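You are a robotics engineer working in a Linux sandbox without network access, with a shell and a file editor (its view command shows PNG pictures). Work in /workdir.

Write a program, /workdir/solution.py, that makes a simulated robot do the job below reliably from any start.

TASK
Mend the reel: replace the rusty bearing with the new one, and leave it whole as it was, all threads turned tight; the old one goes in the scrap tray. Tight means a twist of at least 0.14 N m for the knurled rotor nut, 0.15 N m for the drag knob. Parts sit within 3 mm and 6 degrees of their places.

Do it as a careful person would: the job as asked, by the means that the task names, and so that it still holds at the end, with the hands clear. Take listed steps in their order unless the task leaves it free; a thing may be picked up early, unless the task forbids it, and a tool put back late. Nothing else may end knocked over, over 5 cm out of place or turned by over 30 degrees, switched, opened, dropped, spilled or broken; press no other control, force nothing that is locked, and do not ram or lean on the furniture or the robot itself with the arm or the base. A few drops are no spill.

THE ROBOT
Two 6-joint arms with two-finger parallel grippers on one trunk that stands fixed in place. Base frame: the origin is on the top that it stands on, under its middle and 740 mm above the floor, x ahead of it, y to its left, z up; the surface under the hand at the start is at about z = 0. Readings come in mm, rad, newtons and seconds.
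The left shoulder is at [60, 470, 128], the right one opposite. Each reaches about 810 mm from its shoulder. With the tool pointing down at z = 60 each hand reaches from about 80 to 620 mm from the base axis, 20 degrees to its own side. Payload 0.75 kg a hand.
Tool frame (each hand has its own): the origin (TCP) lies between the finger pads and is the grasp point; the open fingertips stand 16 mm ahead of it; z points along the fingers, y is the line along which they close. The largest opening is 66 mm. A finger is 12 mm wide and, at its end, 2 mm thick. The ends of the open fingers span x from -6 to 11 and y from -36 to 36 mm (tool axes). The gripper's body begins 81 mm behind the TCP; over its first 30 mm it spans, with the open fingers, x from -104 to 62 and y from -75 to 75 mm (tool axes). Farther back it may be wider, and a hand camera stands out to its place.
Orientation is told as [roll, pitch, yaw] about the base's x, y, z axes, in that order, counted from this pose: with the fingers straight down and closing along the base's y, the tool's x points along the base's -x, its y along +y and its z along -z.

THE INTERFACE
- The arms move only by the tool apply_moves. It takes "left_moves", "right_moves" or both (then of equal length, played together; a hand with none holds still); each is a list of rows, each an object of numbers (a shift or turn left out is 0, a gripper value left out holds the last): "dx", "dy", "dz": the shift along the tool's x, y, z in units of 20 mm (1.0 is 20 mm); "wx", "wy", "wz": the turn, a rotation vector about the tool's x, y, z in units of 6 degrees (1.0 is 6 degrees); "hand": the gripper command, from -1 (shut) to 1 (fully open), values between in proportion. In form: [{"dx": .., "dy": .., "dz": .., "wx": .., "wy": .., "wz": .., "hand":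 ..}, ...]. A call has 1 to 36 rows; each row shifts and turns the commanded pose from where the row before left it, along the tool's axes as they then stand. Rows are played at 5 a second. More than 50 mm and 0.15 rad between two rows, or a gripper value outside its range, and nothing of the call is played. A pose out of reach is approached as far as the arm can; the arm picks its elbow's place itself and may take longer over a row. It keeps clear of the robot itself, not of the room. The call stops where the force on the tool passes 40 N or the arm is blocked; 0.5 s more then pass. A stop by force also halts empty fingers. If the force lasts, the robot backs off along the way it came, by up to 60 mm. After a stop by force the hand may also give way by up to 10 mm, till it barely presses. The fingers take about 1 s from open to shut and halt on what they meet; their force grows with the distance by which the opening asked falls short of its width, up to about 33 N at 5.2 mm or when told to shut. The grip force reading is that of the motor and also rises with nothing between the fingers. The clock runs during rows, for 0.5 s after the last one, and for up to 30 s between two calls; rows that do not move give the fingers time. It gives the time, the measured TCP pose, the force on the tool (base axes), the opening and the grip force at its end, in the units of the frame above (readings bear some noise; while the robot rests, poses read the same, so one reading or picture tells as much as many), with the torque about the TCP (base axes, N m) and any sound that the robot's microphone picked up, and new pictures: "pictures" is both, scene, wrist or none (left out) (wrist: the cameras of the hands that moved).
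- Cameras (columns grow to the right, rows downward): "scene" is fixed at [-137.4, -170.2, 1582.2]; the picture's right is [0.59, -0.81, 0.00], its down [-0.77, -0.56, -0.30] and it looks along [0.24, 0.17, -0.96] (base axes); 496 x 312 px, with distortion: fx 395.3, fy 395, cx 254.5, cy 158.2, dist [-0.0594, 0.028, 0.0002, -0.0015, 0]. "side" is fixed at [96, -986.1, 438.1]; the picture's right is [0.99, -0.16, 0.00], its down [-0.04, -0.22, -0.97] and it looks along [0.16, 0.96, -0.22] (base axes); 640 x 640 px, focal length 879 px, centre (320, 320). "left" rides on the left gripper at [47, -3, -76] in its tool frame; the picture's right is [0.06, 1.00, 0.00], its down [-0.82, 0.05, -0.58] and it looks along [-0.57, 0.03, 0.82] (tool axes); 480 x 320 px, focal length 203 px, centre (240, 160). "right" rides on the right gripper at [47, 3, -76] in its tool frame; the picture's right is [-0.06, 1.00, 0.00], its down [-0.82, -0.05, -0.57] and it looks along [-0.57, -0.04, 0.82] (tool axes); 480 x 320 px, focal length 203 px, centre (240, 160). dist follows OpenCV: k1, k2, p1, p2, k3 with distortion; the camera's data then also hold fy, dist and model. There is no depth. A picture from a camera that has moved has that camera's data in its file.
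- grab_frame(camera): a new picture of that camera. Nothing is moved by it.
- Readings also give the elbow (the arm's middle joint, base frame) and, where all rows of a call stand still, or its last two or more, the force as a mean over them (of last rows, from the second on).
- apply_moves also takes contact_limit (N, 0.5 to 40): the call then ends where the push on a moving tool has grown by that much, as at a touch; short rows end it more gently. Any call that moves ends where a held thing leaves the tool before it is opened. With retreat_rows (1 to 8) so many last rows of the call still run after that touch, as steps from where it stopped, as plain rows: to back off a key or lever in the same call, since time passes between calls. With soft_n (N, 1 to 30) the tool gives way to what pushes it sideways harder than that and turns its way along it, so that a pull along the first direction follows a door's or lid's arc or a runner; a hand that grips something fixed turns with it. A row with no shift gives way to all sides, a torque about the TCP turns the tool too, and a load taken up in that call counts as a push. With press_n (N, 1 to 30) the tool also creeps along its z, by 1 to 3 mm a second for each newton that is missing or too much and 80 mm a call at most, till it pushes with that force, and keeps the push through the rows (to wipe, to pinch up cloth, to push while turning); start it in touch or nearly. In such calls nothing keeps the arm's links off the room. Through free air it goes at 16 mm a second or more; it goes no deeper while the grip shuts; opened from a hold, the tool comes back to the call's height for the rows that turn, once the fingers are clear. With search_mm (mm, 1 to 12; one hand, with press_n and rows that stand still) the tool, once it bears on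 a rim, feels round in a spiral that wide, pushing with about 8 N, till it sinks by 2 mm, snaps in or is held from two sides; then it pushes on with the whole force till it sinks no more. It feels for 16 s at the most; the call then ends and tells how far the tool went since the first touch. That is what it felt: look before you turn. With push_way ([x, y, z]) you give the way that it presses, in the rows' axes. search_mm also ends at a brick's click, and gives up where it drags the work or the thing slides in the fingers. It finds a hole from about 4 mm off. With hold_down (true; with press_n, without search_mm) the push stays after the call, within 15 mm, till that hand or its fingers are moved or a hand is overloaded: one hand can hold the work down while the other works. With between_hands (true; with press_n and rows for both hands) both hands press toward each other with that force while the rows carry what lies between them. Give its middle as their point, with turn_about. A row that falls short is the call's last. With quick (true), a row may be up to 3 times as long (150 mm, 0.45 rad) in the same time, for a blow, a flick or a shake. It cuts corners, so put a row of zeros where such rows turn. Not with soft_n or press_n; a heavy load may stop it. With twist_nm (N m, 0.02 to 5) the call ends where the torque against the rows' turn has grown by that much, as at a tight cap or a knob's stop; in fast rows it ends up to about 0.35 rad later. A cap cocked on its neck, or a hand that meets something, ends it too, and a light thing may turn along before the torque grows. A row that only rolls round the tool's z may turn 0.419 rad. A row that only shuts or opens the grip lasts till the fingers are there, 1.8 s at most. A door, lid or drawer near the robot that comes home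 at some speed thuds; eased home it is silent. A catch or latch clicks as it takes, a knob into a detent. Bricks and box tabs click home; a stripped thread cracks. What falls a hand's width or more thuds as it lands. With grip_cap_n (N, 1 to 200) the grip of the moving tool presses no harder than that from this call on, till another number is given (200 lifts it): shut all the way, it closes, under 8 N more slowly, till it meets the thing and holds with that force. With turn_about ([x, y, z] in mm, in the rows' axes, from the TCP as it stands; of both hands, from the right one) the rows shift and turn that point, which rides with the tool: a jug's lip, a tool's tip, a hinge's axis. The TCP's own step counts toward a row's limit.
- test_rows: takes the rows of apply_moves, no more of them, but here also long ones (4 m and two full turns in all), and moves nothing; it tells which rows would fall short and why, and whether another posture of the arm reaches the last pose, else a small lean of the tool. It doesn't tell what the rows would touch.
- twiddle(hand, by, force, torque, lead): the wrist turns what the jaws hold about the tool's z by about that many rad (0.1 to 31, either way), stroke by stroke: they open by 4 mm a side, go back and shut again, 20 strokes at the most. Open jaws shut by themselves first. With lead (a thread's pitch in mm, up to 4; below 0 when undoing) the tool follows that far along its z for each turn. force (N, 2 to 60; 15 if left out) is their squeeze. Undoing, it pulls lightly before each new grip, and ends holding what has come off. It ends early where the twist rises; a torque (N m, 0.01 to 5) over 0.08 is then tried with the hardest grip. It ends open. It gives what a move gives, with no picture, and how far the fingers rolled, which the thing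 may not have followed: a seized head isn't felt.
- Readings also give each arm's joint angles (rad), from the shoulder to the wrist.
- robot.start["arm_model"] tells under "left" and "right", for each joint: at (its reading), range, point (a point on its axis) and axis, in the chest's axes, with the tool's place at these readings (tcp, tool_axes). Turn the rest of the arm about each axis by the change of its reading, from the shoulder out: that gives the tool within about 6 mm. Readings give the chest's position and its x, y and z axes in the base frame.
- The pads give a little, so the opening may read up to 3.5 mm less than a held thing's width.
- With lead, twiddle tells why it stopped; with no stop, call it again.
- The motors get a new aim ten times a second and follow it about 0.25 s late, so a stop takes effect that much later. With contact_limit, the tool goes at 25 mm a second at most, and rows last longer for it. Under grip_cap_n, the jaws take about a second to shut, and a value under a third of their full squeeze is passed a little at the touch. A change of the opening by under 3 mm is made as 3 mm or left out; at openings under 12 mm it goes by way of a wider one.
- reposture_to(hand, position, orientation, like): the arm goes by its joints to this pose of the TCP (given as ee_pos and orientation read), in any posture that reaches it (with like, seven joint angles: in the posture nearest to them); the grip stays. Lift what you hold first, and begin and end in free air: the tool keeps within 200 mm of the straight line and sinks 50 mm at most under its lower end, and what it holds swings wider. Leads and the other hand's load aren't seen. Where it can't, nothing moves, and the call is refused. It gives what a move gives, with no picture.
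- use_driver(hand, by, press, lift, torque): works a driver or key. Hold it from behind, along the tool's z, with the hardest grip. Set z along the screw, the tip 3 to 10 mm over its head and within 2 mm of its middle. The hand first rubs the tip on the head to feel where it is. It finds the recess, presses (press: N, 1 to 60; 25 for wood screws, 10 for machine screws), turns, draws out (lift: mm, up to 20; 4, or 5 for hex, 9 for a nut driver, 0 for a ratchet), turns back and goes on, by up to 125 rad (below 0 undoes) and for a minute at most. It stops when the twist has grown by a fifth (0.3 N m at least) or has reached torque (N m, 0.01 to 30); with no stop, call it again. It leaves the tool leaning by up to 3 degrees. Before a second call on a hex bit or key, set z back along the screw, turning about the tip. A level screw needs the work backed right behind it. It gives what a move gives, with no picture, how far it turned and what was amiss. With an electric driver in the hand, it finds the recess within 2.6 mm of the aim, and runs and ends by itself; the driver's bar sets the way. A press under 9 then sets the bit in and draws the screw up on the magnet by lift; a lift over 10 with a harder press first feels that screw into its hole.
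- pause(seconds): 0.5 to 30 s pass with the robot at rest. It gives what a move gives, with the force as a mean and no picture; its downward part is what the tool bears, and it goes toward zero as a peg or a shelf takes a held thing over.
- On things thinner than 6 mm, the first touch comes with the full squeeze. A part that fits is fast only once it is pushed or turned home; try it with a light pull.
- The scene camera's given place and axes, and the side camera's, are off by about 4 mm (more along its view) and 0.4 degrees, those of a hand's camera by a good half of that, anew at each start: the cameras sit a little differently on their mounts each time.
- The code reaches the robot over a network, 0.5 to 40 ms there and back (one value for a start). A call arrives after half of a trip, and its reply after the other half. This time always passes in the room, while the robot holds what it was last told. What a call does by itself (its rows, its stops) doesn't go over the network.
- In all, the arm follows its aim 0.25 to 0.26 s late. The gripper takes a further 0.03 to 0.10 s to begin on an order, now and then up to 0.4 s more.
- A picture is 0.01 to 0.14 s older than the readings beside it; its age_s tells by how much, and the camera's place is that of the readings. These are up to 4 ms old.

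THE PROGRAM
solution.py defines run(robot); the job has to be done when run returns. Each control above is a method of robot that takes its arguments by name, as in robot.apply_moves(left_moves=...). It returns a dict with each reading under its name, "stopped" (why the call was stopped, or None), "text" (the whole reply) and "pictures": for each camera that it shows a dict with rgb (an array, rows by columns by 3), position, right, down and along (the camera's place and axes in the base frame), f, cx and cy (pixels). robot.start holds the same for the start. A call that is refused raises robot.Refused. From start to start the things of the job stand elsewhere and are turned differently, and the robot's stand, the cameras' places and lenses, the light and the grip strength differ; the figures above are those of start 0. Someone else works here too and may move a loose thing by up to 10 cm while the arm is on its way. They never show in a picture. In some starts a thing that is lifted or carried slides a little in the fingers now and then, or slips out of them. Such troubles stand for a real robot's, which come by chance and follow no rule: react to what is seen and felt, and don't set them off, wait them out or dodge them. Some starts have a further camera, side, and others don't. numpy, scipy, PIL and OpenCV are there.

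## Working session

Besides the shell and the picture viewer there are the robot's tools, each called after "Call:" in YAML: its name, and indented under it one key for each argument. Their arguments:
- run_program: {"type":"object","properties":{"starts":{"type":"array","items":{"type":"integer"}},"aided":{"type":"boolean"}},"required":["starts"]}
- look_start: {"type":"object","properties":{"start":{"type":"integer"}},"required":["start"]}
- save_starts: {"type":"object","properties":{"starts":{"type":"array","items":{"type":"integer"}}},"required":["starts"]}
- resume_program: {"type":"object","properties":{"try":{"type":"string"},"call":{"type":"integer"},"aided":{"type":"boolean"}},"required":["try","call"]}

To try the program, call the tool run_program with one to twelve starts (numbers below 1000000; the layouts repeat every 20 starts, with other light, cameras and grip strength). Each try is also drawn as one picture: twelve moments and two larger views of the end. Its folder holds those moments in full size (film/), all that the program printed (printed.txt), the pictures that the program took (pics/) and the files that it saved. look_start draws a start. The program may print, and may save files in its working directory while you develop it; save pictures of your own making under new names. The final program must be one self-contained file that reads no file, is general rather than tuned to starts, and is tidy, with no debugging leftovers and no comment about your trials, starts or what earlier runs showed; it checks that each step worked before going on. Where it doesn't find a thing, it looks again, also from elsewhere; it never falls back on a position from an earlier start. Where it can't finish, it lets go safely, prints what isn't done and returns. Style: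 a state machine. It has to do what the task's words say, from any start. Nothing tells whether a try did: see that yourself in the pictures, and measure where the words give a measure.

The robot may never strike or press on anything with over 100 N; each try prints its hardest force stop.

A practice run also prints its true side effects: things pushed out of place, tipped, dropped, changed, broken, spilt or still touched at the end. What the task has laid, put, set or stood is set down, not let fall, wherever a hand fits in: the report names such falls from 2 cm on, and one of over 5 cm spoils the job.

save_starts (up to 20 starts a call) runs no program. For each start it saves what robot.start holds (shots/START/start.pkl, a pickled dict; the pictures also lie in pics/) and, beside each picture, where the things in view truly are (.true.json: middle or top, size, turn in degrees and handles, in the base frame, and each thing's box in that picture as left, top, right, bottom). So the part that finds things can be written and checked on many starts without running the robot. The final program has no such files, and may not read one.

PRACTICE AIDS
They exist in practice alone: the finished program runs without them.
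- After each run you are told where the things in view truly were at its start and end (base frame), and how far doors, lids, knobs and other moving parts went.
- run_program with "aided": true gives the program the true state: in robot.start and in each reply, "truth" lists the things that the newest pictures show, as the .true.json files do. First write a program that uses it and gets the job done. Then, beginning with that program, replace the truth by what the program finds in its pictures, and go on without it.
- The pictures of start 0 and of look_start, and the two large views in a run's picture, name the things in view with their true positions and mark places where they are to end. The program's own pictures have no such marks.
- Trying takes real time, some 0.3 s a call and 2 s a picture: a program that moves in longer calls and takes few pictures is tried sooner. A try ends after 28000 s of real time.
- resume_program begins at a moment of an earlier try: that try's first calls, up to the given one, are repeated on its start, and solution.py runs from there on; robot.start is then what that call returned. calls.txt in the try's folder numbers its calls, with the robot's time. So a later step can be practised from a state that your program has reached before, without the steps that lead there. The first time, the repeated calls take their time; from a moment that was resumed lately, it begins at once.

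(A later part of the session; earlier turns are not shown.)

```bash
cd /workdir; cat src/00_head.py src/10_view.py src/20_hand.py src/30_kin.py
```

```text
"""Replaces the rusty bearing of a spinning reel and puts the reel together again.

Lengths are in mm, angles in rad, forces in N. Poses are in the base frame.
"""
import itertools
from dataclasses import dataclass, field

import cv2
import numpy as np
from scipy.spatial.transform import Rotation

DEG = np.pi / 180
UP = np.array([0.0, 0.0, 1.0])
TOOL_DOWN = np.diag([-1.0, 1.0, -1.0])


class Trouble(Exception):
    """A step did not work."""


# ---------------------------------------------------------------- geometry

def vec(*values):
    return np.array(values, float)


def norm(v):
    return np.linalg.norm(v, axis=-1)


def rot(v):
    return cv2.Rodrigues(np.asarray(v, float))[0]


def rotvec(matrix):
    return Rotation.from_matrix(matrix).as_rotvec()


def skew(v):
    return np.cross(np.eye(3), v)


def wrap(angle):
    return (angle + np.pi) % (2 * np.pi) - np.pi


def spread(*sigmas):
    return np.diag(np.square(sigmas))


@dataclass
class Pose:
    p: np.ndarray
    R: np.ndarray = field(default_factory=lambda: np.eye(3))

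    def __matmul__(self, other):
        return Pose(self.p + self.R @ other.p, self.R @ other.R)

    def inverse(self):
        return Pose(-self.p @ self.R, self.R.T)

    def apply(self, points):
        return points @ self.R.T + self.p

    def local(self, points):
        return (points - self.p) @ self.R

    def moved(self, twist):
        """Shifted by twist[:3] and turned about its own origin by twist[3:], in outer axes."""
        return Pose(self.p + twist[:3], rot(twist[3:]) @ self.R)

    def minus(self, other):
        return np.r_[self.p - other.p, rotvec(self.R @ other.R.T)]


def upright(x, y, z=0.0, yaw=0.0):
    return Pose(vec(x, y, z), rot(UP * yaw))


def tool_pose(position, yaw, lean=0.0):
    """Fingers down; a lean above 0 tips the hand's body away from where its camera looks."""
    return Pose(np.array(position, float), rot(UP * yaw) @ rot([0, -lean, 0]) @ TOOL_DOWN)


# ---------------------------------------------------------------- pictures and outline fitting

class View:
    """A picture with the pose and the lens of its camera."""

    DIRECTIONS = 8

    def __init__(self, picture):
        self.rgb = np.asarray(picture["rgb"], np.float32)
        axes = np.array([picture["right"], picture["down"], picture["along"]], float).T
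        self.pose = Pose(np.array(picture["position"], float), Rotation.from_matrix(axes).as_matrix())
        self.focal = vec(picture["f"], picture.get("fy", picture["f"]))
        self.centre = vec(picture["cx"], picture["cy"]) - 0.5
        self.dist = picture.get("dist")
        self.size = vec(*self.rgb.shape[1::-1])
        self.blind = np.zeros(self.rgb.shape[:2], np.uint8)
        self.channels, self.gaps = {}, {}

    def project(self, points):
        q = self.pose.local(points)
        xy = q[..., :2] / np.maximum(q[..., 2:], 1.0)
        if self.dist is not None:
            k1, k2, p1, p2, k3 = self.dist
            x, y = np.moveaxis(np.clip(xy, -1.5, 1.5), -1, 0)
            r = x * x + y * y
            gain = 1 + r * (k1 + r * (k2 + r * k3))
            xy = np.stack([x * gain + 2 * p1 * x * y + p2 * (r + 2 * x * x),
                           y * gain + 2 * p2 * x * y + p1 * (r + 2 * y * y)], -1)
        return xy * self.focal + self.centre

    def on_level(self, pixels, z):
        """Where the rays through these pixels meet the level plane at height z."""
        xy = (np.reshape(pixels, (-1, 2)) - self.centre) / self.focal
        if self.dist is not None:
            xy = cv2.undistortPoints(xy[:, None], np.eye(3), np.array(self.dist, float))[:, 0]
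        rays = np.c_[xy, np.ones(len(xy))] @ self.pose.R.T
        return self.pose.p + rays * (z - self.pose.p[2]) / np.minimum(rays[:, 2:], -1e-3)

    def read(self, image, pixels, outside=0):
        u = np.rint(np.clip(pixels, -1, 1e4)).astype(int)
        inside = ((u >= 0) & (u < self.size)).all(-1)
        u = u * inside[..., None]
        return np.where(inside, image[u[..., 1], u[..., 0]], outside)

    def sees(self, pixels):
        return ((pixels > 2) & (pixels < self.size - 3)).all(-1) & (self.read(self.blind, pixels) == 0)

    def cover(self, points):
        """Marks as blind what a convex thing with these corners hides."""
        points = points[self.pose.local(points)[:, 2] > 5]
        if len(points):
            pixels = np.int32(np.rint(np.clip(self.project(points), -3000, 3000)))
            cv2.fillConvexPoly(self.blind, cv2.convexHull(pixels), 1)

    def channel(self, name):
        """The colour picture, or a map that is high on things of one hue."""
        if name not in self.channels:
            red, green, blue = np.moveaxis(self.rgb, -1, 0)
            level = cv2.GaussianBlur(self.rgb.mean(2), (0, 0), 4) + 20
            hues = {"green": green - red, "red": red - 1.8 * green, "blue": blue - red}
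            image = self.rgb if name == "any" else hues[name][..., None]
            self.channels[name] = image * (100 / level)[..., None]
        return self.channels[name]

    def gap_maps(self, name):
        """For each edge direction, the distance to the nearest such edge."""
        if name not in self.gaps:
            image = cv2.GaussianBlur(self.channel(name), (0, 0), 0.8)
            image = image.reshape(*self.blind.shape, -1)
            dx, dy = (cv2.Sobel(image, cv2.CV_32F, *d).reshape(image.shape) for d in ((1, 0), (0, 1)))
            best = np.argmax(dx * dx + dy * dy, 2)[..., None]
            dx, dy = (np.take_along_axis(d, best, 2)[..., 0] for d in (dx, dy))
            edges = cv2.Canny(dx.astype(np.int16), dy.astype(np.int16), 25, 50, L2gradient=True) > 0
            angle = np.arctan2(dy, dx)
            maps = []
            for k in range(self.DIRECTIONS):
                near = abs(wrap(2 * angle - k * 2 * np.pi / self.DIRECTIONS)) < 40 * DEG
                maps.append(cv2.distanceTransform(np.uint8(~(edges & near)), cv2.DIST_L2, 3))
            self.gaps[name] = np.minimum(maps, 20)
        return self.gaps[name]

    def edge_offsets(self, name, pixels, normals, reach):
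        """How far along each normal the likeliest edge lies; nan where there is none."""
        steps = np.arange(-reach - 1, reach + 1.01, 0.5)
        line = pixels[:, None] + normals[:, None] * steps[:, None]
        across = (normals[:, ::-1] * [1, -1])[:, None]
        profile = sum(cv2.remap(self.channel(name), np.float32(line + k * across), None, cv2.INTER_CUBIC,
                                borderMode=cv2.BORDER_REPLICATE) for k in (-1, 0, 1)) / 3
        slope = profile[:, 2:] - profile[:, :-2]
        slope = norm(slope) if name == "any" else -slope
        before, peak, after = slope[:, :-2], slope[:, 1:-1], slope[:, 2:]
        steps = steps[2:-2]
        merit = np.where((peak >= before) & (peak >= after) & (peak > 6),
                         np.sqrt(abs(peak)) * np.exp(-(steps / reach) ** 2), 0)
        at = np.arange(len(pixels)), merit.argmax(1)
        bend = np.minimum(before[at] - 2 * peak[at] + after[at], -1e-6)
        return np.where(merit[at] > 0, steps[at[1]] + 0.25 * (before[at] - after[at]) / bend, np.nan)


@dataclass
class Outline:
    """Points on a thing's edges, each with the edge's way (anticlockwise from above) and its channel."""
    points: np.ndarray
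    ways: np.ndarray
    kinds: np.ndarray

    def __add__(self, other):
        return Outline(np.r_[self.points, other.points], np.r_[self.ways, other.ways],
                       np.r_[self.kinds, other.kinds])

    def __getitem__(self, which):
        return Outline(self.points[which], self.ways[which], self.kinds[which])


def ring(radius, z, count=48, centre=(0, 0), kind="any"):
    angle = np.arange(count) * 2 * np.pi / count
    out = np.c_[np.cos(angle), np.sin(angle), 0 * angle]
    return Outline(vec(*centre, z) + radius * out, np.cross(UP, out), np.full(count, kind))


def edge(a, b, count, kind="any"):
    a, b = np.array(a, float), np.array(b, float)
    share = (np.arange(count)[:, None] + 0.5) / count
    return Outline(a + share * (b - a), np.tile((b - a) / norm(b - a), (count, 1)), np.full(count, kind))


def hidden(eye, points, cylinders):
    """Which points lie behind upright cylinders (x, y, radius, bottom, top), seen from eye."""
    ray = eye - points
    flat = np.square(ray[:, :2]).sum(1) + 1e-9
    result = np.zeros(len(points), bool)
    for x, y, radius, bottom, top in cylinders:
        start = points[:, :2] - (x, y)
        half = (start * ray[:, :2]).sum(1)
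        root = np.sqrt(np.maximum(half ** 2 - flat * (np.square(start).sum(1) - radius ** 2), 0))
        low, high = np.sort((vec(bottom, top)[:, None] - points[:, 2]) / (ray[:, 2] + 1e-9), 0)
        inside = np.minimum((root - half) / flat, high) - np.maximum(np.maximum((-root - half) / flat, low), 0)
        result |= inside * norm(ray) > 2.5
    return result


@dataclass
class Fit:
    pose: Pose
    support: float      # share of the outline in view that lies on edges
    count: int          # points that lie on edges
    weight: np.ndarray  # what the picture alone tells about the pose: information matrix ...
    pull: np.ndarray    # ... and information vector, about pose
    merit: float


def outline_in_view(view, outline, pose):
    points = pose.apply(outline.points)
    pixels = view.project(points)
    ways = view.project(points + 0.1 * outline.ways @ pose.R.T) - pixels
    return points, pixels, ways[:, ::-1] * [-1, 1] / (norm(ways)[:, None] + 1e-12)


def refine(view, shape, guess, cov, pose, reaches=(4, 3, 2, 2)):
    """Pulls the outline shape(eye) onto the picture's edges, held by the guess and its covariance."""
    prior = np.linalg.inv(cov)
    outline = shape(pose.local(view.pose.p))
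    for reach in reaches:
        points, pixels, normals = outline_in_view(view, outline, pose)
        seen = view.sees(pixels)
        offsets = np.full(len(pixels), np.nan)
        for kind in set(outline.kinds[seen]):
            which = seen & (outline.kinds == kind)
            offsets[which] = view.edge_offsets(kind, pixels[which], normals[which], reach)
        found = ~np.isnan(offsets)
        slope = np.stack([((view.project(points + 0.1 * axis) - pixels) * normals).sum(1) / 0.1
                          for axis in np.eye(3)], 1)
        jacobian = np.c_[slope, np.cross(points - pose.p, slope)][found]
        offsets, step = offsets[found], np.zeros(6)
        for width in (reach, reach / 2, reach / 4, reach / 4):
            trust = 1 / (1 + ((offsets - jacobian @ step) / width) ** 2) ** 2 / EDGE_NOISE ** 2
            weight = jacobian.T * trust @ jacobian
            step = np.linalg.solve(weight + prior, jacobian.T @ (trust * offsets) + prior @ guess.minus(pose))
        pose = pose.moved(step)
        offsets = offsets - jacobian @ step
    count = int((abs(offsets) < 0.7).sum())
    away = pose.minus(guess)
    merit = np.exp(-(offsets / 0.7) ** 2).sum() - 0.3 * seen.sum() - 0.5 * away @ prior @ away
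    return Fit(pose, count / max(seen.sum(), 1), count, weight, jacobian.T @ (trust * offsets), merit)


def fit(view, shape, guess, cov, samples=1500, rivals=6):
    """The pose near the guess at which the outline matches the picture best."""
    outline = shape(guess.local(view.pose.p))
    draws = np.random.default_rng(0).standard_normal((samples, 6)) * 1.3
    draws[0] = 0
    twists = draws @ np.linalg.cholesky(cov).T
    points, _, normals = outline_in_view(view, outline, guess)
    turns = Rotation.from_rotvec(twists[:, 3:]).as_matrix()
    pixels = view.project((points - guess.p) @ turns.transpose(0, 2, 1) + (guess.p + twists[:, :3])[:, None])
    bins = np.rint(np.arctan2(normals[:, 1], normals[:, 0]) / np.pi * View.DIRECTIONS).astype(int) % View.DIRECTIONS
    gaps = np.zeros(pixels.shape[:2])
    for kind, k in set(zip(outline.kinds, bins)):
        which = (outline.kinds == kind) & (bins == k)
        gaps[:, which] = view.read(view.gap_maps(kind)[k], pixels[:, which])
    score = np.where(view.sees(pixels), 1 / (1 + (gaps / 2.5) ** 2), 0.3).sum(1) - 0.2 * np.square(draws).sum(1)
    fits = []
    for _ in range(rivals):
        best = score.argmax()
        if score[best] == -np.inf:
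            break
        fits.append(refine(view, shape, guess, cov, guess.moved(twists[best])))
        score[norm(pixels - pixels[best]).mean(1) < 2] = -np.inf
    return max(fits, key=lambda f: f.merit)


EDGE_NOISE = 0.7


# ---------------------------------------------------------------- the hand in its own picture

def finger_outline(width):
    """The edges that a hand's camera sees of its two fingers, in the tool frame."""
    def finger(side):
        y = side * (width / 2 - 0.1)
        return (edge((-2.2, y + side * 0.2, 14), (-17.9, y + side * 4.6, -29), 16)
                + edge((0, y, 16), (6.7, y, 16), 10)
                + edge((8.4, y + side * 2.55, 15), (12.6, y + side * 11.85, -6), 16))
    return finger(-1) + finger(1)


def blind_fingers(view, tool, width):
    """Marks the part of the picture that the fingers cover."""
    for side in (-1, 1):
        corners = vec((8.7, -0.5, 16.5), (-2, -0.5, 16.5), (-36, 8.5, -72), (-20, 90, -60), (22, 90, -40), (22, 30, -40))
        corners[:, 1] = side * (corners[:, 1] + width / 2)
        cv2.fillPoly(view.blind, [np.int32(np.rint(view.project(tool.apply(corners))))], 1)
    view.blind = cv2.dilate(view.blind, np.ones((3, 3), np.uint8))


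# ---------------------------------------------------------------- kinematics

class Linkage:
    """An arm's six joints: waist, shoulder, elbow, forearm roll, wrist pitch and wrist roll."""

    AXES = np.eye(3)[[2, 1, 1, 2, 1, 2]]

    def __init__(self, model, chest):
        used = [i for i, (low, high) in enumerate(model["range"]) if high > low]
        axes, points, angles = (np.array(model[key], float)[used] for key in ("axis", "point", "at"))
        straight, places = Pose(np.array(chest, float)), []
        for axis, point, angle in zip(axes, points, angles):
            places.append(straight.apply(point))
            back = rot(-angle * axis / norm(axis))
            straight = straight @ Pose(point - back @ point, back)
        self.shoulder = places[1]
        self.upper = (places[2] - places[1]) * [1, 0, 1]
        self.fore = norm(places[4] - places[2])
        self.hand = norm(straight.apply(np.array(model["tcp"], float)) - places[4])
        self.span = norm(self.upper) + self.fore - 14
        self.low, self.high = np.array(model["range"], float)[used].T

    def forward(self, joints):
        """The tool's pose, and its twist for a turn of each joint."""
        pose, axes, points = Pose(self.shoulder), [], []
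        links = (0 * UP, self.upper, 0 * UP, self.fore * UP, 0 * UP, self.hand * UP)
        for axis, angle, link in zip(self.AXES, joints, links):
            axes.append(pose.R @ axis)
            points.append(pose.p)
            turn = rot(axis * angle)
            pose = pose @ Pose(turn @ link, turn)
        return pose, np.c_[np.cross(axes, pose.p - points), axes].T

    def inverse(self, position, axes):
        """Joint angles (elbow up), elbow and wrist for tool poses; out of reach the arm is stretched."""
        wrist = position - self.hand * axes[..., 2]
        x, y, z = np.moveaxis(wrist - self.shoulder, -1, 0)
        out, upper = np.hypot(x, y), norm(self.upper)
        far = np.clip(np.hypot(out, z), 10, upper + self.fore - 1e-6)
        waist = np.arctan2(y, x)
        rise = np.arctan2(out, z) - np.arccos((upper ** 2 + far ** 2 - self.fore ** 2) / (2 * upper * far))
        slope = rise + np.pi - np.arccos((upper ** 2 + self.fore ** 2 - far ** 2) / (2 * upper * self.fore))
        shoulder = rise - np.arctan2(self.upper[0], self.upper[2])
        forearm = Rotation.from_euler("ZY", np.stack([waist, slope], -1)).as_matrix()
        m = np.swapaxes(forearm, -1, -2) @ axes
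        joints = np.stack([waist, shoulder, slope - shoulder, np.arctan2(m[..., 1, 2], m[..., 0, 2]),
                           np.arccos(np.clip(m[..., 2, 2], -1, 1)), np.arctan2(m[..., 2, 1], -m[..., 2, 0])], -1)
        return joints, wrist - self.fore * forearm[..., 2], wrist

    def joints(self, pose):
        return self.inverse(pose.p, pose.R)[0]
```

```bash
cd /workdir; cat src/35_cal.py src/40_arm.py
```

```text
class Calibration:
    """A Kalman filter for what the readings do not tell: the true poses of a tool and of its camera.

    The state holds the camera's seat (6), the joints' offsets (6), the sag of shoulder and elbow (2),
    a shift of the whole arm (3) and a slow drift of that shift over the table (9).
    """

    STRAY = spread(0.3, 0.3, 0.3, 0.1 * DEG, 0.1 * DEG, 0.1 * DEG)

    def __init__(self, linkage, mount):
        self.linkage, self.mount = linkage, mount
        self.middle = vec(250, 0.25 * linkage.shoulder[1], 200)
        self.cov = spread(2, 2, 3, *[0.25 * DEG] * 3, *vec(1.2, 0.8, 0.8, 2.5, 1.5, 3, 0.5, 0.5) * DEG,
                          10, 10, 10, *[0.7] * 9)
        self.state = np.zeros(len(self.cov))
        shift = self.effect(tool_pose(self.middle, 0))[:3]
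        self.cov = np.linalg.inv(np.linalg.inv(self.cov) + shift.T @ np.linalg.inv(spread(7, 7, 4)) @ shift)

    def effect(self, read):
        """The tool's twist for a change of each state."""
        jacobian = self.linkage.forward(self.linkage.joints(read))[1]
        shift = np.eye(6, 3)
        return np.hstack([np.zeros((6, 6)), jacobian, jacobian[:, 1:3] * jacobian[2, 1:3] / 400, shift,
                          np.kron((read.p - self.middle) / 200, shift)])

    def tool(self, read):
        return read.moved(self.effect(read) @ self.state)

    def reading(self, tool):
        """The pose that is read when the tool truly stands at this one."""
        read = tool
        for _ in range(3):
            read = tool.moved(-self.effect(read) @ self.state)
        return read

    def camera(self, read):
        return self.tool(read) @ Pose(np.zeros(3)).moved(self.state[:6]) @ self.mount

    def sway(self, read, thing, held):
        """How a thing seems to move in the picture for a change of each state, and the scatter of that."""
        tool = self.tool(read)
        lever = np.eye(6)
        lever[:3, 3:] = -skew(thing.p - tool.p)
        effect = self.effect(read) * (not held)
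        effect[:, :6] = np.kron(np.eye(2), tool.R)
        return -lever @ effect, lever @ self.STRAY @ lever.T

    def doubt(self, read, thing, held=False):
        """The covariance of where a thing at a known pose seems to be."""
        sway, stray = self.sway(read, thing, held)
        return sway @ self.cov @ sway.T + 4 * stray

    def learn(self, read, view, found, thing=None):
        """Takes in a fit of a fixed thing whose pose is known, or else of the fingers."""
        relative = view.pose.inverse() @ found.pose
        before, prior = self.state, np.linalg.inv(self.cov)
        for _ in range(3):
            known = thing or self.tool(read)
            sway, stray = self.sway(read, known, thing is None)
            damping = np.linalg.inv(np.eye(6) + found.weight @ stray)
            pull = damping @ (found.weight @ (self.camera(read) @ relative).minus(known) + found.pull)
            self.cov = np.linalg.inv(prior + sway.T @ damping @ found.weight @ sway)
            self.state = self.state + self.cov @ (sway.T @ pull + prior @ (before - self.state))


# ---------------------------------------------------------------- moving an arm

def station_poses(stations):
    """Tool positions and axes for stations: rows of x, y, z, yaw and lean."""
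    stations = np.asarray(stations, float)
    axes = Rotation.from_euler("ZY", stations[..., 3:] * [1, -1]).as_matrix() @ TOOL_DOWN
    return stations[..., :3], axes


def station_of(tool, near):
    """The station of a tool pose, with the yaw that lies nearest to near."""
    yaw = near + wrap(np.arctan2(-tool.R[0, 1], tool.R[1, 1]) - near)
    return np.r_[tool.p, yaw, np.arctan2(-tool.R[2, 0], -tool.R[2, 2])]


def raised(station, by):
    return station + vec(0, 0, by, 0, 0)


def at_height(station, z):
    return raised(station, z - station[2])


class Play:
    """A Kalman filter for how far each joint's aim must lead it before it moves.

    The state holds the error of the aim as it is reckoned here (6), each joint's sag (6) and friction (6),
    and how much the shoulder's sag and friction grow with the reach (2).
    """

    WANDER = vec(0.8, 2.2, 2.2, 1.2, 2.2, 1.8) / 1000
    NOISE = vec(1, 2, 2.5, 2, 3.5, 3.5) / 1000

    def __init__(self, linkage):
        self.linkage = linkage
        self.state = np.r_[np.zeros(6), 0, -16, -6, 0, -1, 0, 2, 17, 9, 2, 4, 4, -6, 2.5] / 1000
        self.cov = spread(*np.r_[np.zeros(6), 0.3, 5, 3, 1, 2, 1, 1, 3, 2.5, 1, 1.5, 1.5, 2, 1.5] / 1000)

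    def restart(self, position):
        """The aim has been set anew, to about the pose that is read at this position."""
        lever = np.eye(6)
        lever[:3, 3:] = skew(position)
        self.state[:6] = self.cov[:6] = self.cov[:, :6] = 0
        self.cov[:6, :6] = lever @ spread(3, 3, 3, 0.01, 0.01, 0.01) @ lever.T

    def effect(self, joints, ways):
        pose, jacobian = self.linkage.forward(joints)
        lever = np.eye(6)
        lever[:3, 3:] = -skew(pose.p)
        load = np.eye(6)[1] * (-jacobian[2, 1] - 400) / 100
        return np.c_[np.linalg.solve(jacobian, lever), np.eye(6), np.diag(ways), load, load * ways]

    def lead(self, joints, ways):
        return self.effect(joints, ways) @ self.state

    def forget(self, way):
        self.cov += min(way / 100 + 0.02, 1.5) * spread(*np.zeros(6), *self.WANDER, *0.15 * self.WANDER, 0, 0)

    def learn(self, joints, ways, leads):
        for row, lead, noise in itertools.compress(zip(self.effect(joints, ways), leads, self.NOISE), ways):
            scatter = np.sqrt(row @ self.cov @ row + noise ** 2)
            gain = self.cov @ row / scatter ** 2
            self.state += gain * np.clip(wrap(lead) - row @ self.state, -2.5 * scatter, 2.5 * scatter)
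            self.cov -= np.outer(gain, row @ self.cov)


class Arm:
    """Moves one hand between stations, in true coordinates, making up for the joints' friction."""

    STILL = vec(0.7, 1.5, 1.5, 3, 3, 5) / 1000

    def __init__(self, robot, side, readings):
        self.robot, self.side, self.readings = robot, side, readings
        self.linkage = Linkage(readings["arm_model"][side], readings["chest position"])
        self.calibration = Calibration(self.linkage, self.read.inverse() @ View(readings["pictures"][side]).pose)
        self.play = Play(self.linkage)
        self.play.restart(self.read.p)
        self.aim = self.read
        self.calibrated = False

    def value(self, name):
        return self.readings[f"{self.side}_{name}"]

    @property
    def read(self):
        turn = Rotation.from_euler("xyz", self.value("orientation")).as_matrix()
        return Pose(vec(*self.value("ee_pos")), turn @ TOOL_DOWN)

    @property
    def tool(self):
        return self.calibration.tool(self.read)

    @property
    def width(self):
        return self.value("width")

    @property
    def joints(self):
        return self.linkage.joints(self.read)

    @property
    def station(self):
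        return station_of(self.tool, self.joints[0] - self.joints[5])

    def readings_at(self, stations):
        """Nearly the positions and axes that are read at these stations."""
        position, axes = station_poses(stations)
        last = Pose(position[-1], axes[-1])
        read = self.calibration.reading(last)
        return position + read.p - last.p, read.R @ last.R.T @ axes

    def limbs(self, stations):
        """Points along the arm's links at each station, and whether the arm reaches it with ease."""
        linkage, (position, axes) = self.linkage, self.readings_at(stations)
        joints, elbow, wrist = linkage.inverse(position, axes)
        out = wrist - linkage.shoulder
        reached = ((norm(out) < linkage.span) & (norm(out[:, :2]) > 160) & (abs(joints[:, 0] - stations[:, 3]) < 2.9)
                   & ((joints > linkage.low + 0.02) & (joints < linkage.high - 0.02)).all(1))
        chain = [wrist + 70 * axes[..., 2], wrist, elbow, linkage.shoulder + 0 * elbow]
        points = [a + share * (b - a) for a, b in zip(chain, chain[1:]) for share in np.arange(0, 1, 0.125)]
        return np.stack(points, 1) + (stations[:, :3] - position)[:, None], reached

    def within_reach(self, stations):
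        """The station or stations, drawn in toward the shoulder as far as is needed."""
        position, axes = self.readings_at(np.atleast_2d(stations))
        out = position - self.linkage.hand * axes[..., 2] - self.linkage.shoulder
        room = np.sqrt(np.maximum((self.linkage.span - 1) ** 2 - out[:, 2:] ** 2, 0))
        shift = out[:, :2] * np.maximum(1 - room / norm(out[:, :2])[:, None], 0)
        return stations - np.pad(shift, ((0, 0), (0, 3))).reshape(np.shape(stations))

    def bearing(self, point):
        """The way from the shoulder to a point, seen from above."""
        return np.arctan2(*(point[:2] - self.linkage.shoulder[:2])[::-1])

    def send(self, rows, **options):
        """Plays rows; tells whether they were ended by the twist_nm given in the options."""
        for first in range(0, len(rows), 36):
            self.readings = self.robot.apply_moves(**{f"{self.side}_moves": rows[first:first + 36]}, **options)
            reason = self.readings["stopped"]
            if reason:
                self.aim = self.read
                self.play.restart(self.aim.p)
                if "twist_nm" in options and "torque" in reason:
                    return True
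                raise Trouble(f"the {self.side} arm was {reason}")
        return False

    def rows_to(self, aim):
        twist = (self.aim.inverse() @ aim).minus(Pose(np.zeros(3)))
        count = int(max(norm(twist[:3]) / 48, norm(twist[3:]) / 0.145)) + 1
        self.aim = aim
        turn = twist[3:] / count
        return [dict(zip(("dx", "dy", "dz", "wx", "wy", "wz"),
                         np.r_[twist[:3] @ rot(turn * i) / count / 20, turn / (6 * DEG)].tolist()))
                for i in range(count)]

    def glide(self, *targets, step=30.0, trust=8.0):
        """Goes straight from station to station, easing in at the last.

        A miss of less than trust is put down to friction and learnt from; a larger one to a touch.
        """
        here, path = self.station, []
        start = here
        for target in targets:
            count = int(max(norm(target[:3] - here[:3]) / step, abs(target[3:] - here[3:]).max() / 0.11) - 0.05) + 1
            path += list(np.linspace(here, target, count + 1)[1:])
            here = target
        if len(path) > 1:
            path[-1:] = [here + (path[-2] - here) * share for share in (0.5, 0.2, 0)]
        passed, aim, ways, rows = self.joints, self.linkage.joints(self.aim), np.zeros(6), []
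        for station in path:
            joints = self.linkage.joints(self.calibration.reading(Pose(*station_poses(station))))
            moves = abs(joints - passed) > self.STILL
            ways = np.where(moves, np.sign(joints - passed), ways)
            passed = np.where(moves, joints, passed)
            aim = np.where(ways != 0, joints + self.play.lead(joints, ways), aim)
            rows += self.rows_to(self.linkage.forward(aim)[0])
        self.send(rows)
        self.play.forget(norm(here[:3] - start[:3]))
        if norm(self.station[:3] - here[:3]) < trust:
            self.play.learn(self.joints, ways, aim - self.joints)

    def settle(self, target, within=0.6):
        """Corrects till the hand stands at a station."""
        for _ in range(5):
            miss = abs(self.station - target)
            if norm(miss[:2]) < within and miss[2] < 2 * within and miss[3:].max() < 2 * DEG:
                break
            self.glide(target)

    def creep(self, target, step=3.0, lag=4.0):
        """Sinks or rises to a station in short steps; tells whether something held it back."""
        z = self.station[2]
        way = np.sign(target[2] - z)
        for z in np.linspace(z, target[2], int(abs(target[2] - z) / step) + 2)[1:]:
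            self.glide(at_height(target, z), trust=2.5)
            if way * (z - self.station[2]) > lag:
                return True
        return False

    def slack(self):
        """Rows that take the push out of the joints and leave the hand where it is."""
        return self.rows_to(self.linkage.forward(self.joints + self.play.lead(self.joints, np.zeros(6)))[0])

    def roll(self, angle, step=0.4, **options):
        """Turns the hand about its own axis, anticlockwise from above."""
        count = int(abs(angle) / step) + 1
        self.aim = self.aim @ Pose(np.zeros(3), rot(-angle * UP))
        return self.send([{"wz": -angle / count / (6 * DEG)}] * count, **options)

    def grip(self, width, force=200):
        self.send(self.slack() + [{"hand": float(np.clip(width / 33 - 1, -1, 1))}], grip_cap_n=force)

    def look(self):
        """A picture from the hand's camera, with its true pose."""
        self.send([{"dz": 0.0}], pictures="wrist")
        view = View(self.readings["pictures"][self.side])
        view.pose = self.calibration.camera(self.read)
        return view
```

```bash
cd /workdir; cat src/50_things.py src/55_spot.py
```

```text
# ---------------------------------------------------------------- the things of the job

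@dataclass
class Solid:
    """A rounded box that stands on the table; its two x faces may slope inward."""
    pose: Pose
    x: tuple = (0, 0)
    y: tuple = (0, 0)
    radius: float = 0.0
    top: float = 0.0
    slopes: tuple = (0, 0)

    def distance(self, points):
        x, y, z = np.moveaxis(self.pose.local(points), -1, 0)
        level = np.clip(z, 0, self.top)
        dx = np.maximum(self.x[0] + self.slopes[0] * level - x, x - self.x[1] + self.slopes[1] * level)
        dy = np.maximum(self.y[0] - y, y - self.y[1])
        flat = np.hypot(np.maximum(dx, 0), np.maximum(dy, 0)) + np.minimum(np.maximum(dx, dy), 0) - self.radius
        over = z - self.top
        return np.hypot(np.maximum(flat, 0), np.maximum(over, 0)) + np.minimum(np.maximum(flat, over), 0)

    def corners(self):
        rim = ring(self.radius, 0, 12).points
        return self.pose.apply(np.vstack([rim + corner for corner in itertools.product(self.x, self.y, (0, self.top))]))


@dataclass(eq=False)
class Part:
    """A round part that rides on the reel's shaft. Its heights count from its foot."""
    name: str
    seat: float             # the height of its foot when it is home
    height: float
    width: float            # where the fingers take it
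    grip: float             # the TCP's height then
    rings: tuple            # radius and height of each round edge
    body: tuple             # radius, bottom and top of each cylinder that it is made of
    tilts: tuple            # at which it may come to rest, in degrees; none over 90 if both its ends are alike
    thread: float = 0.0     # the length of its thread
    pose: Pose = None
    place: str = "shaft"    # or "hand", "table", "tray", "lost"
    home: bool = True       # on its seat, and tight if it has a thread
    handled: int = 0        # how often it has been gone for
    keyed = False           # whether its turn about the shaft matters

    @property
    def top(self):
        """The height of the face that the fingers have to pass."""
        return max(z for _, z in self.rings) if self.height > 40 else self.height

    def fits(self, width):
        """Whether fingers that have shut to this width can be holding it."""
        return self.width - 7 < width < self.width + 2

    def middle(self, pose):
        return pose.apply(UP * self.height / 2)

    def outline(self, eye):
        edges = [ring(radius, z, 48 if radius > 10 else 16) for radius, z in self.rings]
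        away = norm(eye[:2])
        for radius, bottom, top in self.body:
            if radius > 10 and away > 0.6 * abs(eye[2] - top) + radius:
                for side in (-1, 1):
                    foot = rot(side * np.arccos(radius / away) * UP) @ vec(*eye[:2], 0) * radius / away
                    edges.append(edge(foot + UP * (bottom + 1), foot + UP * (top - 1), int((top - bottom) / 1.6)))
        outline = sum(edges[1:], edges[0])
        return outline[~hidden(eye, outline.points, self.cylinders())]

    def cylinders(self, foot=(0, 0, 0)):
        return [(foot[0], foot[1], radius - 0.3, foot[2] + bottom + 0.3, foot[2] + top - 0.3)
                for radius, bottom, top in self.body]

    def corners(self):
        return np.vstack([ring(radius, z, 12).points for radius, *ends in self.body for z in ends])

    def solid(self, pose):
        middle, corners = self.middle(pose), pose.apply(self.corners())
        return Solid(upright(*middle[:2]), radius=norm((corners - middle)[:, :2]).max(), top=corners[:, 2].max())

    def resting(self, axes, point):
        """Its pose with these axes when it rests on the ground at this point."""
        foot = point - axes[:, 2] * self.height / 2
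        return Pose(vec(*foot[:2], point[2] - (self.corners() @ axes[2]).min()), axes)

    def doubt(self, pose, shift, turn):
        """The covariance of a resting pose whose place and turn are known so well."""
        if tipped(pose):
            return spread(shift, shift, 2, 4 * DEG, 4 * DEG, turn)
        return spread(shift, shift, 1, 0.5 * DEG, 0.5 * DEG, self.keyed * turn + 1e-3)

    def fit_resting(self, view, point, shift):
        """The best fit among all the ways in which it may rest near this point of the ground."""
        fits = []
        for tilt in self.tilts:
            for yaw in np.arange(0, 360, 30 if self.keyed or tilt % 180 else 360):
                guess = self.resting(rot(UP * yaw * DEG) @ rot([0, tilt * DEG, 0]), point)
                cov = self.doubt(guess, shift, 12 * DEG)
                fits.append(fit(view, self.outline, guess, cov, 300 if tilt % 180 else 900, 2))
                fits[-1].merit -= 4 * (0 < tilt < 90)
        return max(fits, key=lambda found: found.merit)


class Rotor(Part):
    """A cup with two arms along its x and the bail between them, toward its -y."""

    keyed = True

    def outline(self, eye):
        outline = super().outline(eye)
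        for x, y in itertools.product((-1, 1), (-8.3, 8.3)):
            outline = outline + edge((x * 35, y, 58), (x * 42, y, 58), 4)
            if x * eye[0] < 20:
                outline = outline + edge((x * 34, y, 26), (x * 34, y, 56), 10)
        return outline

    def corners(self):
        return self.solid(upright(0, 0)).corners()

    def solid(self, pose):
        return Solid(pose, (0, 0), (-10, 0), 48, self.height)


def tipped(pose):
    """Whether a part's axis is far from plumb."""
    return norm(pose.R[:2, 2]) > 0.12


def heading(pose):
    return np.arctan2(pose.R[1, 0], pose.R[0, 0])


def reel_parts():
    """The parts on the shaft from the bottom up, and the new bearing."""
    bearing = (95, 16, 27.5, 23.5, ((13.9, 0.2), (6.25, 0), (8.36, 0), (13.7, 15.6), (6.25, 16), (8.36, 16)),
               ((13.9, 0, 16),), (0, 25, 90))
    stack = [
        Part("rusty bearing", *bearing),
        Rotor("rotor", 90, 60, 56, 28, ((23.5, 29.5), (6.17, 29.5), (27.6, 24.3)), ((25, 20, 29), (27, 10, 24)), (0,)),
        Part("rotor nut", 119, 36, 27, 39, ((10.85, 0.4), (6.16, 0), (13.1, 20.4), (13.1, 36), (6.16, 35.9)),
             ((11, 0, 20), (13.4, 20, 36)), (0, 90, 180), thread=6),
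        Part("spool", 126, 46, 57.5, 44, ((28.65, 0.6), (28.85, 45.5), (3.43, 46)), ((28.8, 0, 45),), (0, 90, 180)),
        Part("drag pack", 172, 12, 31.5, 19.5, ((15.75, 0.8), (3.45, 0), (15.45, 12), (3.45, 12)), ((15.8, 0, 12),),
             (0, 25, 90)),
        Part("drag knob", 184, 28, 39, 18, ((19.55, 0.6), (3.45, 0), (18.4, 12.8)), ((19.3, 0, 13), (5, 13, 28)),
             (0, 25, 90, 128, 180), thread=6)]
    return stack, Part("new bearing", *bearing, place="table", home=False)


PLATE_X, PLATE_Y, PLATE_TOP = (-39.1, 129.6), (-64.3, 64.3), 6.7
CORK = vec(99.8, 0, 148)
SLEEVE_TOP, SHAFT_TOP = 158.0, 194.0
TRAY_FLOOR = 4.0
PITCH = 1.0


def rectangle(x, y):
    return [(x[0], y[0]), (x[1], y[0]), (x[1], y[1]), (x[0], y[1])]


def stand_outline(eye):
    """The green plate with its screws and the rod's cork end, about the foot of the reel's axis."""
    outline = ring(13.8, CORK[2], 32, CORK[:2])
    corners = rectangle(PLATE_X, PLATE_Y)
    facing = (eye[1] < PLATE_Y[0], eye[0] > PLATE_X[1], eye[1] > PLATE_Y[1], eye[0] < PLATE_X[0])
    for a, b, near in zip(corners, corners[1:] + corners[:1], facing):
        z = 2.2 if near else PLATE_TOP
        outline = outline + edge((*a, z), (*b, z), 30, "green")
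    for screw in rectangle((-26.6, 117.1), (-51.9, 51.9)):
        outline = outline + ring(6.95, 7.9, 10, screw)
    return outline


def stand_solids(reel):
    """Plate, gear housing, sleeve, shaft, rod and crank."""
    return [Solid(reel, PLATE_X, PLATE_Y, 0, 10), Solid(reel, radius=30, top=95),
            Solid(reel, radius=6, top=SLEEVE_TOP), Solid(reel, radius=3, top=SHAFT_TOP),
            Solid(reel, (0, 100), (0, 0), 8, 80), Solid(reel, (100, 100), (0, 0), 16, CORK[2]),
            Solid(reel, (-60, 0), (35, 55), 6, 60), Solid(reel, (-62, -62), (60, 80), 14, 60)]


def tray_outline(eye):
    corners = rectangle((-60, 60), (-50, 50))
    facing = (eye[1] < -50, eye[0] > 60, eye[1] > 50, eye[0] < -60)
    edges = []
    for a, b, near in zip(corners, corners[1:] + corners[:1], facing):
        z = 1 if near else 29
        edges.append(edge((*a, z), (*b, z), 24, "red")[3:-3])
    return sum(edges[1:], edges[0])


def tray_solids(tray):
    return [Solid(tray, (a[0], b[0]), (a[1], b[1]), 3, 30)
            for a, b in itertools.combinations(sorted(rectangle((-58, 58), (-48, 48))), 2) if a[0] == b[0] or a[1] == b[1]]


# ---------------------------------------------------------------- finding things from afar by their colours

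COLOURS = ("other", "dark", "wood", "white", "grey", "blue", "red", "green")
WORK_AREA = ((-60, 640), (-560, 680))


def grid(x, y, step, z=0.0):
    """Points that fill a rectangle, edges included, at most a step apart."""
    xs, ys = (np.linspace(low, high, int(np.ceil((high - low) / step)) + 1) for low, high in (x, y))
    return np.array([(a, b, z) for a in xs for b in ys])


def border(x, y, step, z=0.0):
    points = grid(x, y, step, z)
    return points[np.isin(points[:, 0], x) | np.isin(points[:, 1], y)]


def colour_labels(view):
    """Each pixel's place in COLOURS, with the light judged from the table's wood."""
    image = cv2.GaussianBlur(view.rgb, (0, 0), 0.6) + 1
    pixels = view.project(grid((60, 450), (-400, 400), 15))
    table = image[tuple(np.int32(pixels[view.sees(pixels)]).T[::-1])]
    table = table[table[:, 0] > 1.4 * table[:, 2]]
    if len(table) > 20:
        image *= vec(145, 108, 74) / np.median(table, 0)
    red, green, blue = np.moveaxis(image, -1, 0)
    tests = (red < 85, (red > 1.12 * green) & (green > 1.22 * blue), (blue > 120) & (blue > 0.7 * red),
             (blue > 0.75 * red) & (red < 125), (blue > 1.05 * red) & (blue > 45),
             red > 2.1 * green, (green > 1.2 * red) & (green > 1.1 * blue))
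    labels = np.zeros(red.shape, int)
    for label, test in enumerate(tests, 1):
        labels[test] = label
    return labels * (view.blind == 0)


@dataclass
class Pattern:
    """How a thing looks from afar: groups of its points, each with what the colours there count."""
    colour: str
    groups: list
    enough: float
    turn: float = np.pi     # how far it may be turned either way

    def score(self, view, labels, places):
        turns = Rotation.from_euler("z", places[:, 2:]).as_matrix().transpose(0, 2, 1)
        total = 0
        for points, counts in self.groups:
            seen = view.read(labels, view.project(points @ turns + (places * [1, 1, 0])[:, None]))
            total = total + np.array([counts.get(colour, 0) for colour in COLOURS])[seen].mean(1)
        return total

    def spot(self, view):
        """The upright pose on the table that suits the picture best, or None."""
        labels, random = colour_labels(view), np.random.default_rng(0)
        points = self.groups[0][0]
        pixels = np.r_[np.argwhere(labels == COLOURS.index(self.colour))[:, ::-1], [(0, 0)]]
        seeds = view.on_level(pixels, points[:, 2].mean())
        low, high = np.transpose(WORK_AREA)
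        seeds = seeds[((seeds[:, :2] > low) & (seeds[:, :2] < high)).all(1)]
        if not len(seeds):
            return None
        places = np.c_[random.choice(seeds, 4000)[:, :2], random.uniform(-self.turn, self.turn, 4000)]
        size = np.ptp(points[:, 1])
        for scatter in (0.2, 0.12, 0.07, 0.04, 0.02, 0.01):
            best = places[np.argsort(-self.score(view, labels, places))[:50]]
            noise = random.standard_normal((1000, 3)) * vec(size, size, 2) * scatter
            places = np.r_[best, np.tile(best, (20, 1)) + noise]
        scores = self.score(view, labels, places)
        x, y, yaw = places[scores.argmax()]
        return upright(x, y, 0, yaw) if scores.max() > self.enough else None


def leaflet_face(points):
    """Points on the leaflet's sloping face, from their distances up it and across it."""
    up, across, _ = points.T
    return np.c_[LEAFLET_FRONT + up * np.cos(LEAFLET_SLOPE), across, up * np.sin(LEAFLET_SLOPE)]


def leaflet_solids(leaflet):
    return [Solid(leaflet, (LEAFLET_FRONT, 97), (-210, 210), 4, 268, (1 / np.tan(LEAFLET_SLOPE), 0.15))]


LEAFLET_FRONT, LEAFLET_SLOPE = -96.0, 62 * DEG
PATTERNS = {
    "reel": Pattern("green", [(grid((-33, 123), (-58, 58), 12, 6), {"green": 1, "wood": -0.5}),
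                              (border((-45, 136), (-70, 70), 10, 4), {"green": -1}),
                              (grid((-15, 15), (-15, 15), 10, 195), {"dark": 0.2, "grey": 0.2, "blue": 0.2, "green": -0.2}),
                              (grid((93, 107), (-7, 7), 7, CORK[2]), {"wood": 0.2, "green": -0.2})], 0.5),
    "tray": Pattern("red", [(grid((-55, 55), (-45, 45), 10, 24), {"red": 1}),
                            (border((-67, 67), (-57, 57), 10, 24), {"red": -0.7})], 0.6),
    "new bearing": Pattern("grey", [(ring(9, 16, 16).points, {"blue": 1, "grey": 0.7}),
                                    (ring(24, 4, 24).points, {"wood": 1, "green": 0.8, "red": 0.8, "grey": -1})], 1.3),
    "leaflet": Pattern("white", [(leaflet_face(grid((8, 289), (-202, 202), 25)), {"white": 1, "wood": -1}),
                                 (leaflet_face(border((-10, 307), (-220, 220), 16)), {"white": -0.5})], 0.25, 60 * DEG)}


# ---------------------------------------------------------------- searching the table for a part

class Chart:
    """A map of the table: how likely a lost part still is at each place."""

    CELL = 2.5

    def __init__(self, last):
        (x0, x1), (y0, y1) = WORK_AREA
        self.points = np.moveaxis(np.mgrid[x0:x1:self.CELL, y0:y1:self.CELL, 10:11], 0, -1)[:, :, 0]
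        self.hope = np.exp(-norm((self.points - last)[..., :2]) / 120) + 0.01

    def near(self, point, radius):
        return norm((self.points - point)[..., :2]) < radius

    def likeliest(self):
        hope = cv2.GaussianBlur(self.hope, (0, 0), 30 / self.CELL) * np.sqrt(self.hope)
        return self.points[np.unravel_index(hope.argmax(), hope.shape)]

    def spots(self, view, size, count=6):
        """The places that differ most from what is round them; the rest of the view counts as searched."""
        pixels = view.project(self.points)
        seen = view.sees(pixels) & (norm(self.points - view.pose.p) < 480)
        self.hope[seen] *= 0.1
        if not seen.any():
            return
        image = np.uint8(cv2.remap(view.rgb, np.float32(pixels), None, cv2.INTER_LINEAR))
        image[~seen] = np.median(image[seen], 0)
        usual = cv2.medianBlur(image, 2 * int(1.2 * size / self.CELL) + 1)
        odd = np.minimum(norm(np.log((image + 10.0) / (usual + 10.0))), 0.8) * seen
        odd = cv2.GaussianBlur(odd, (0, 0), size / self.CELL / 4)
        for _ in range(count):
            if odd.max() > 0.15:
                point = self.points[np.unravel_index(odd.argmax(), odd.shape)]
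                odd[self.near(point, size)] = 0
                yield point
```

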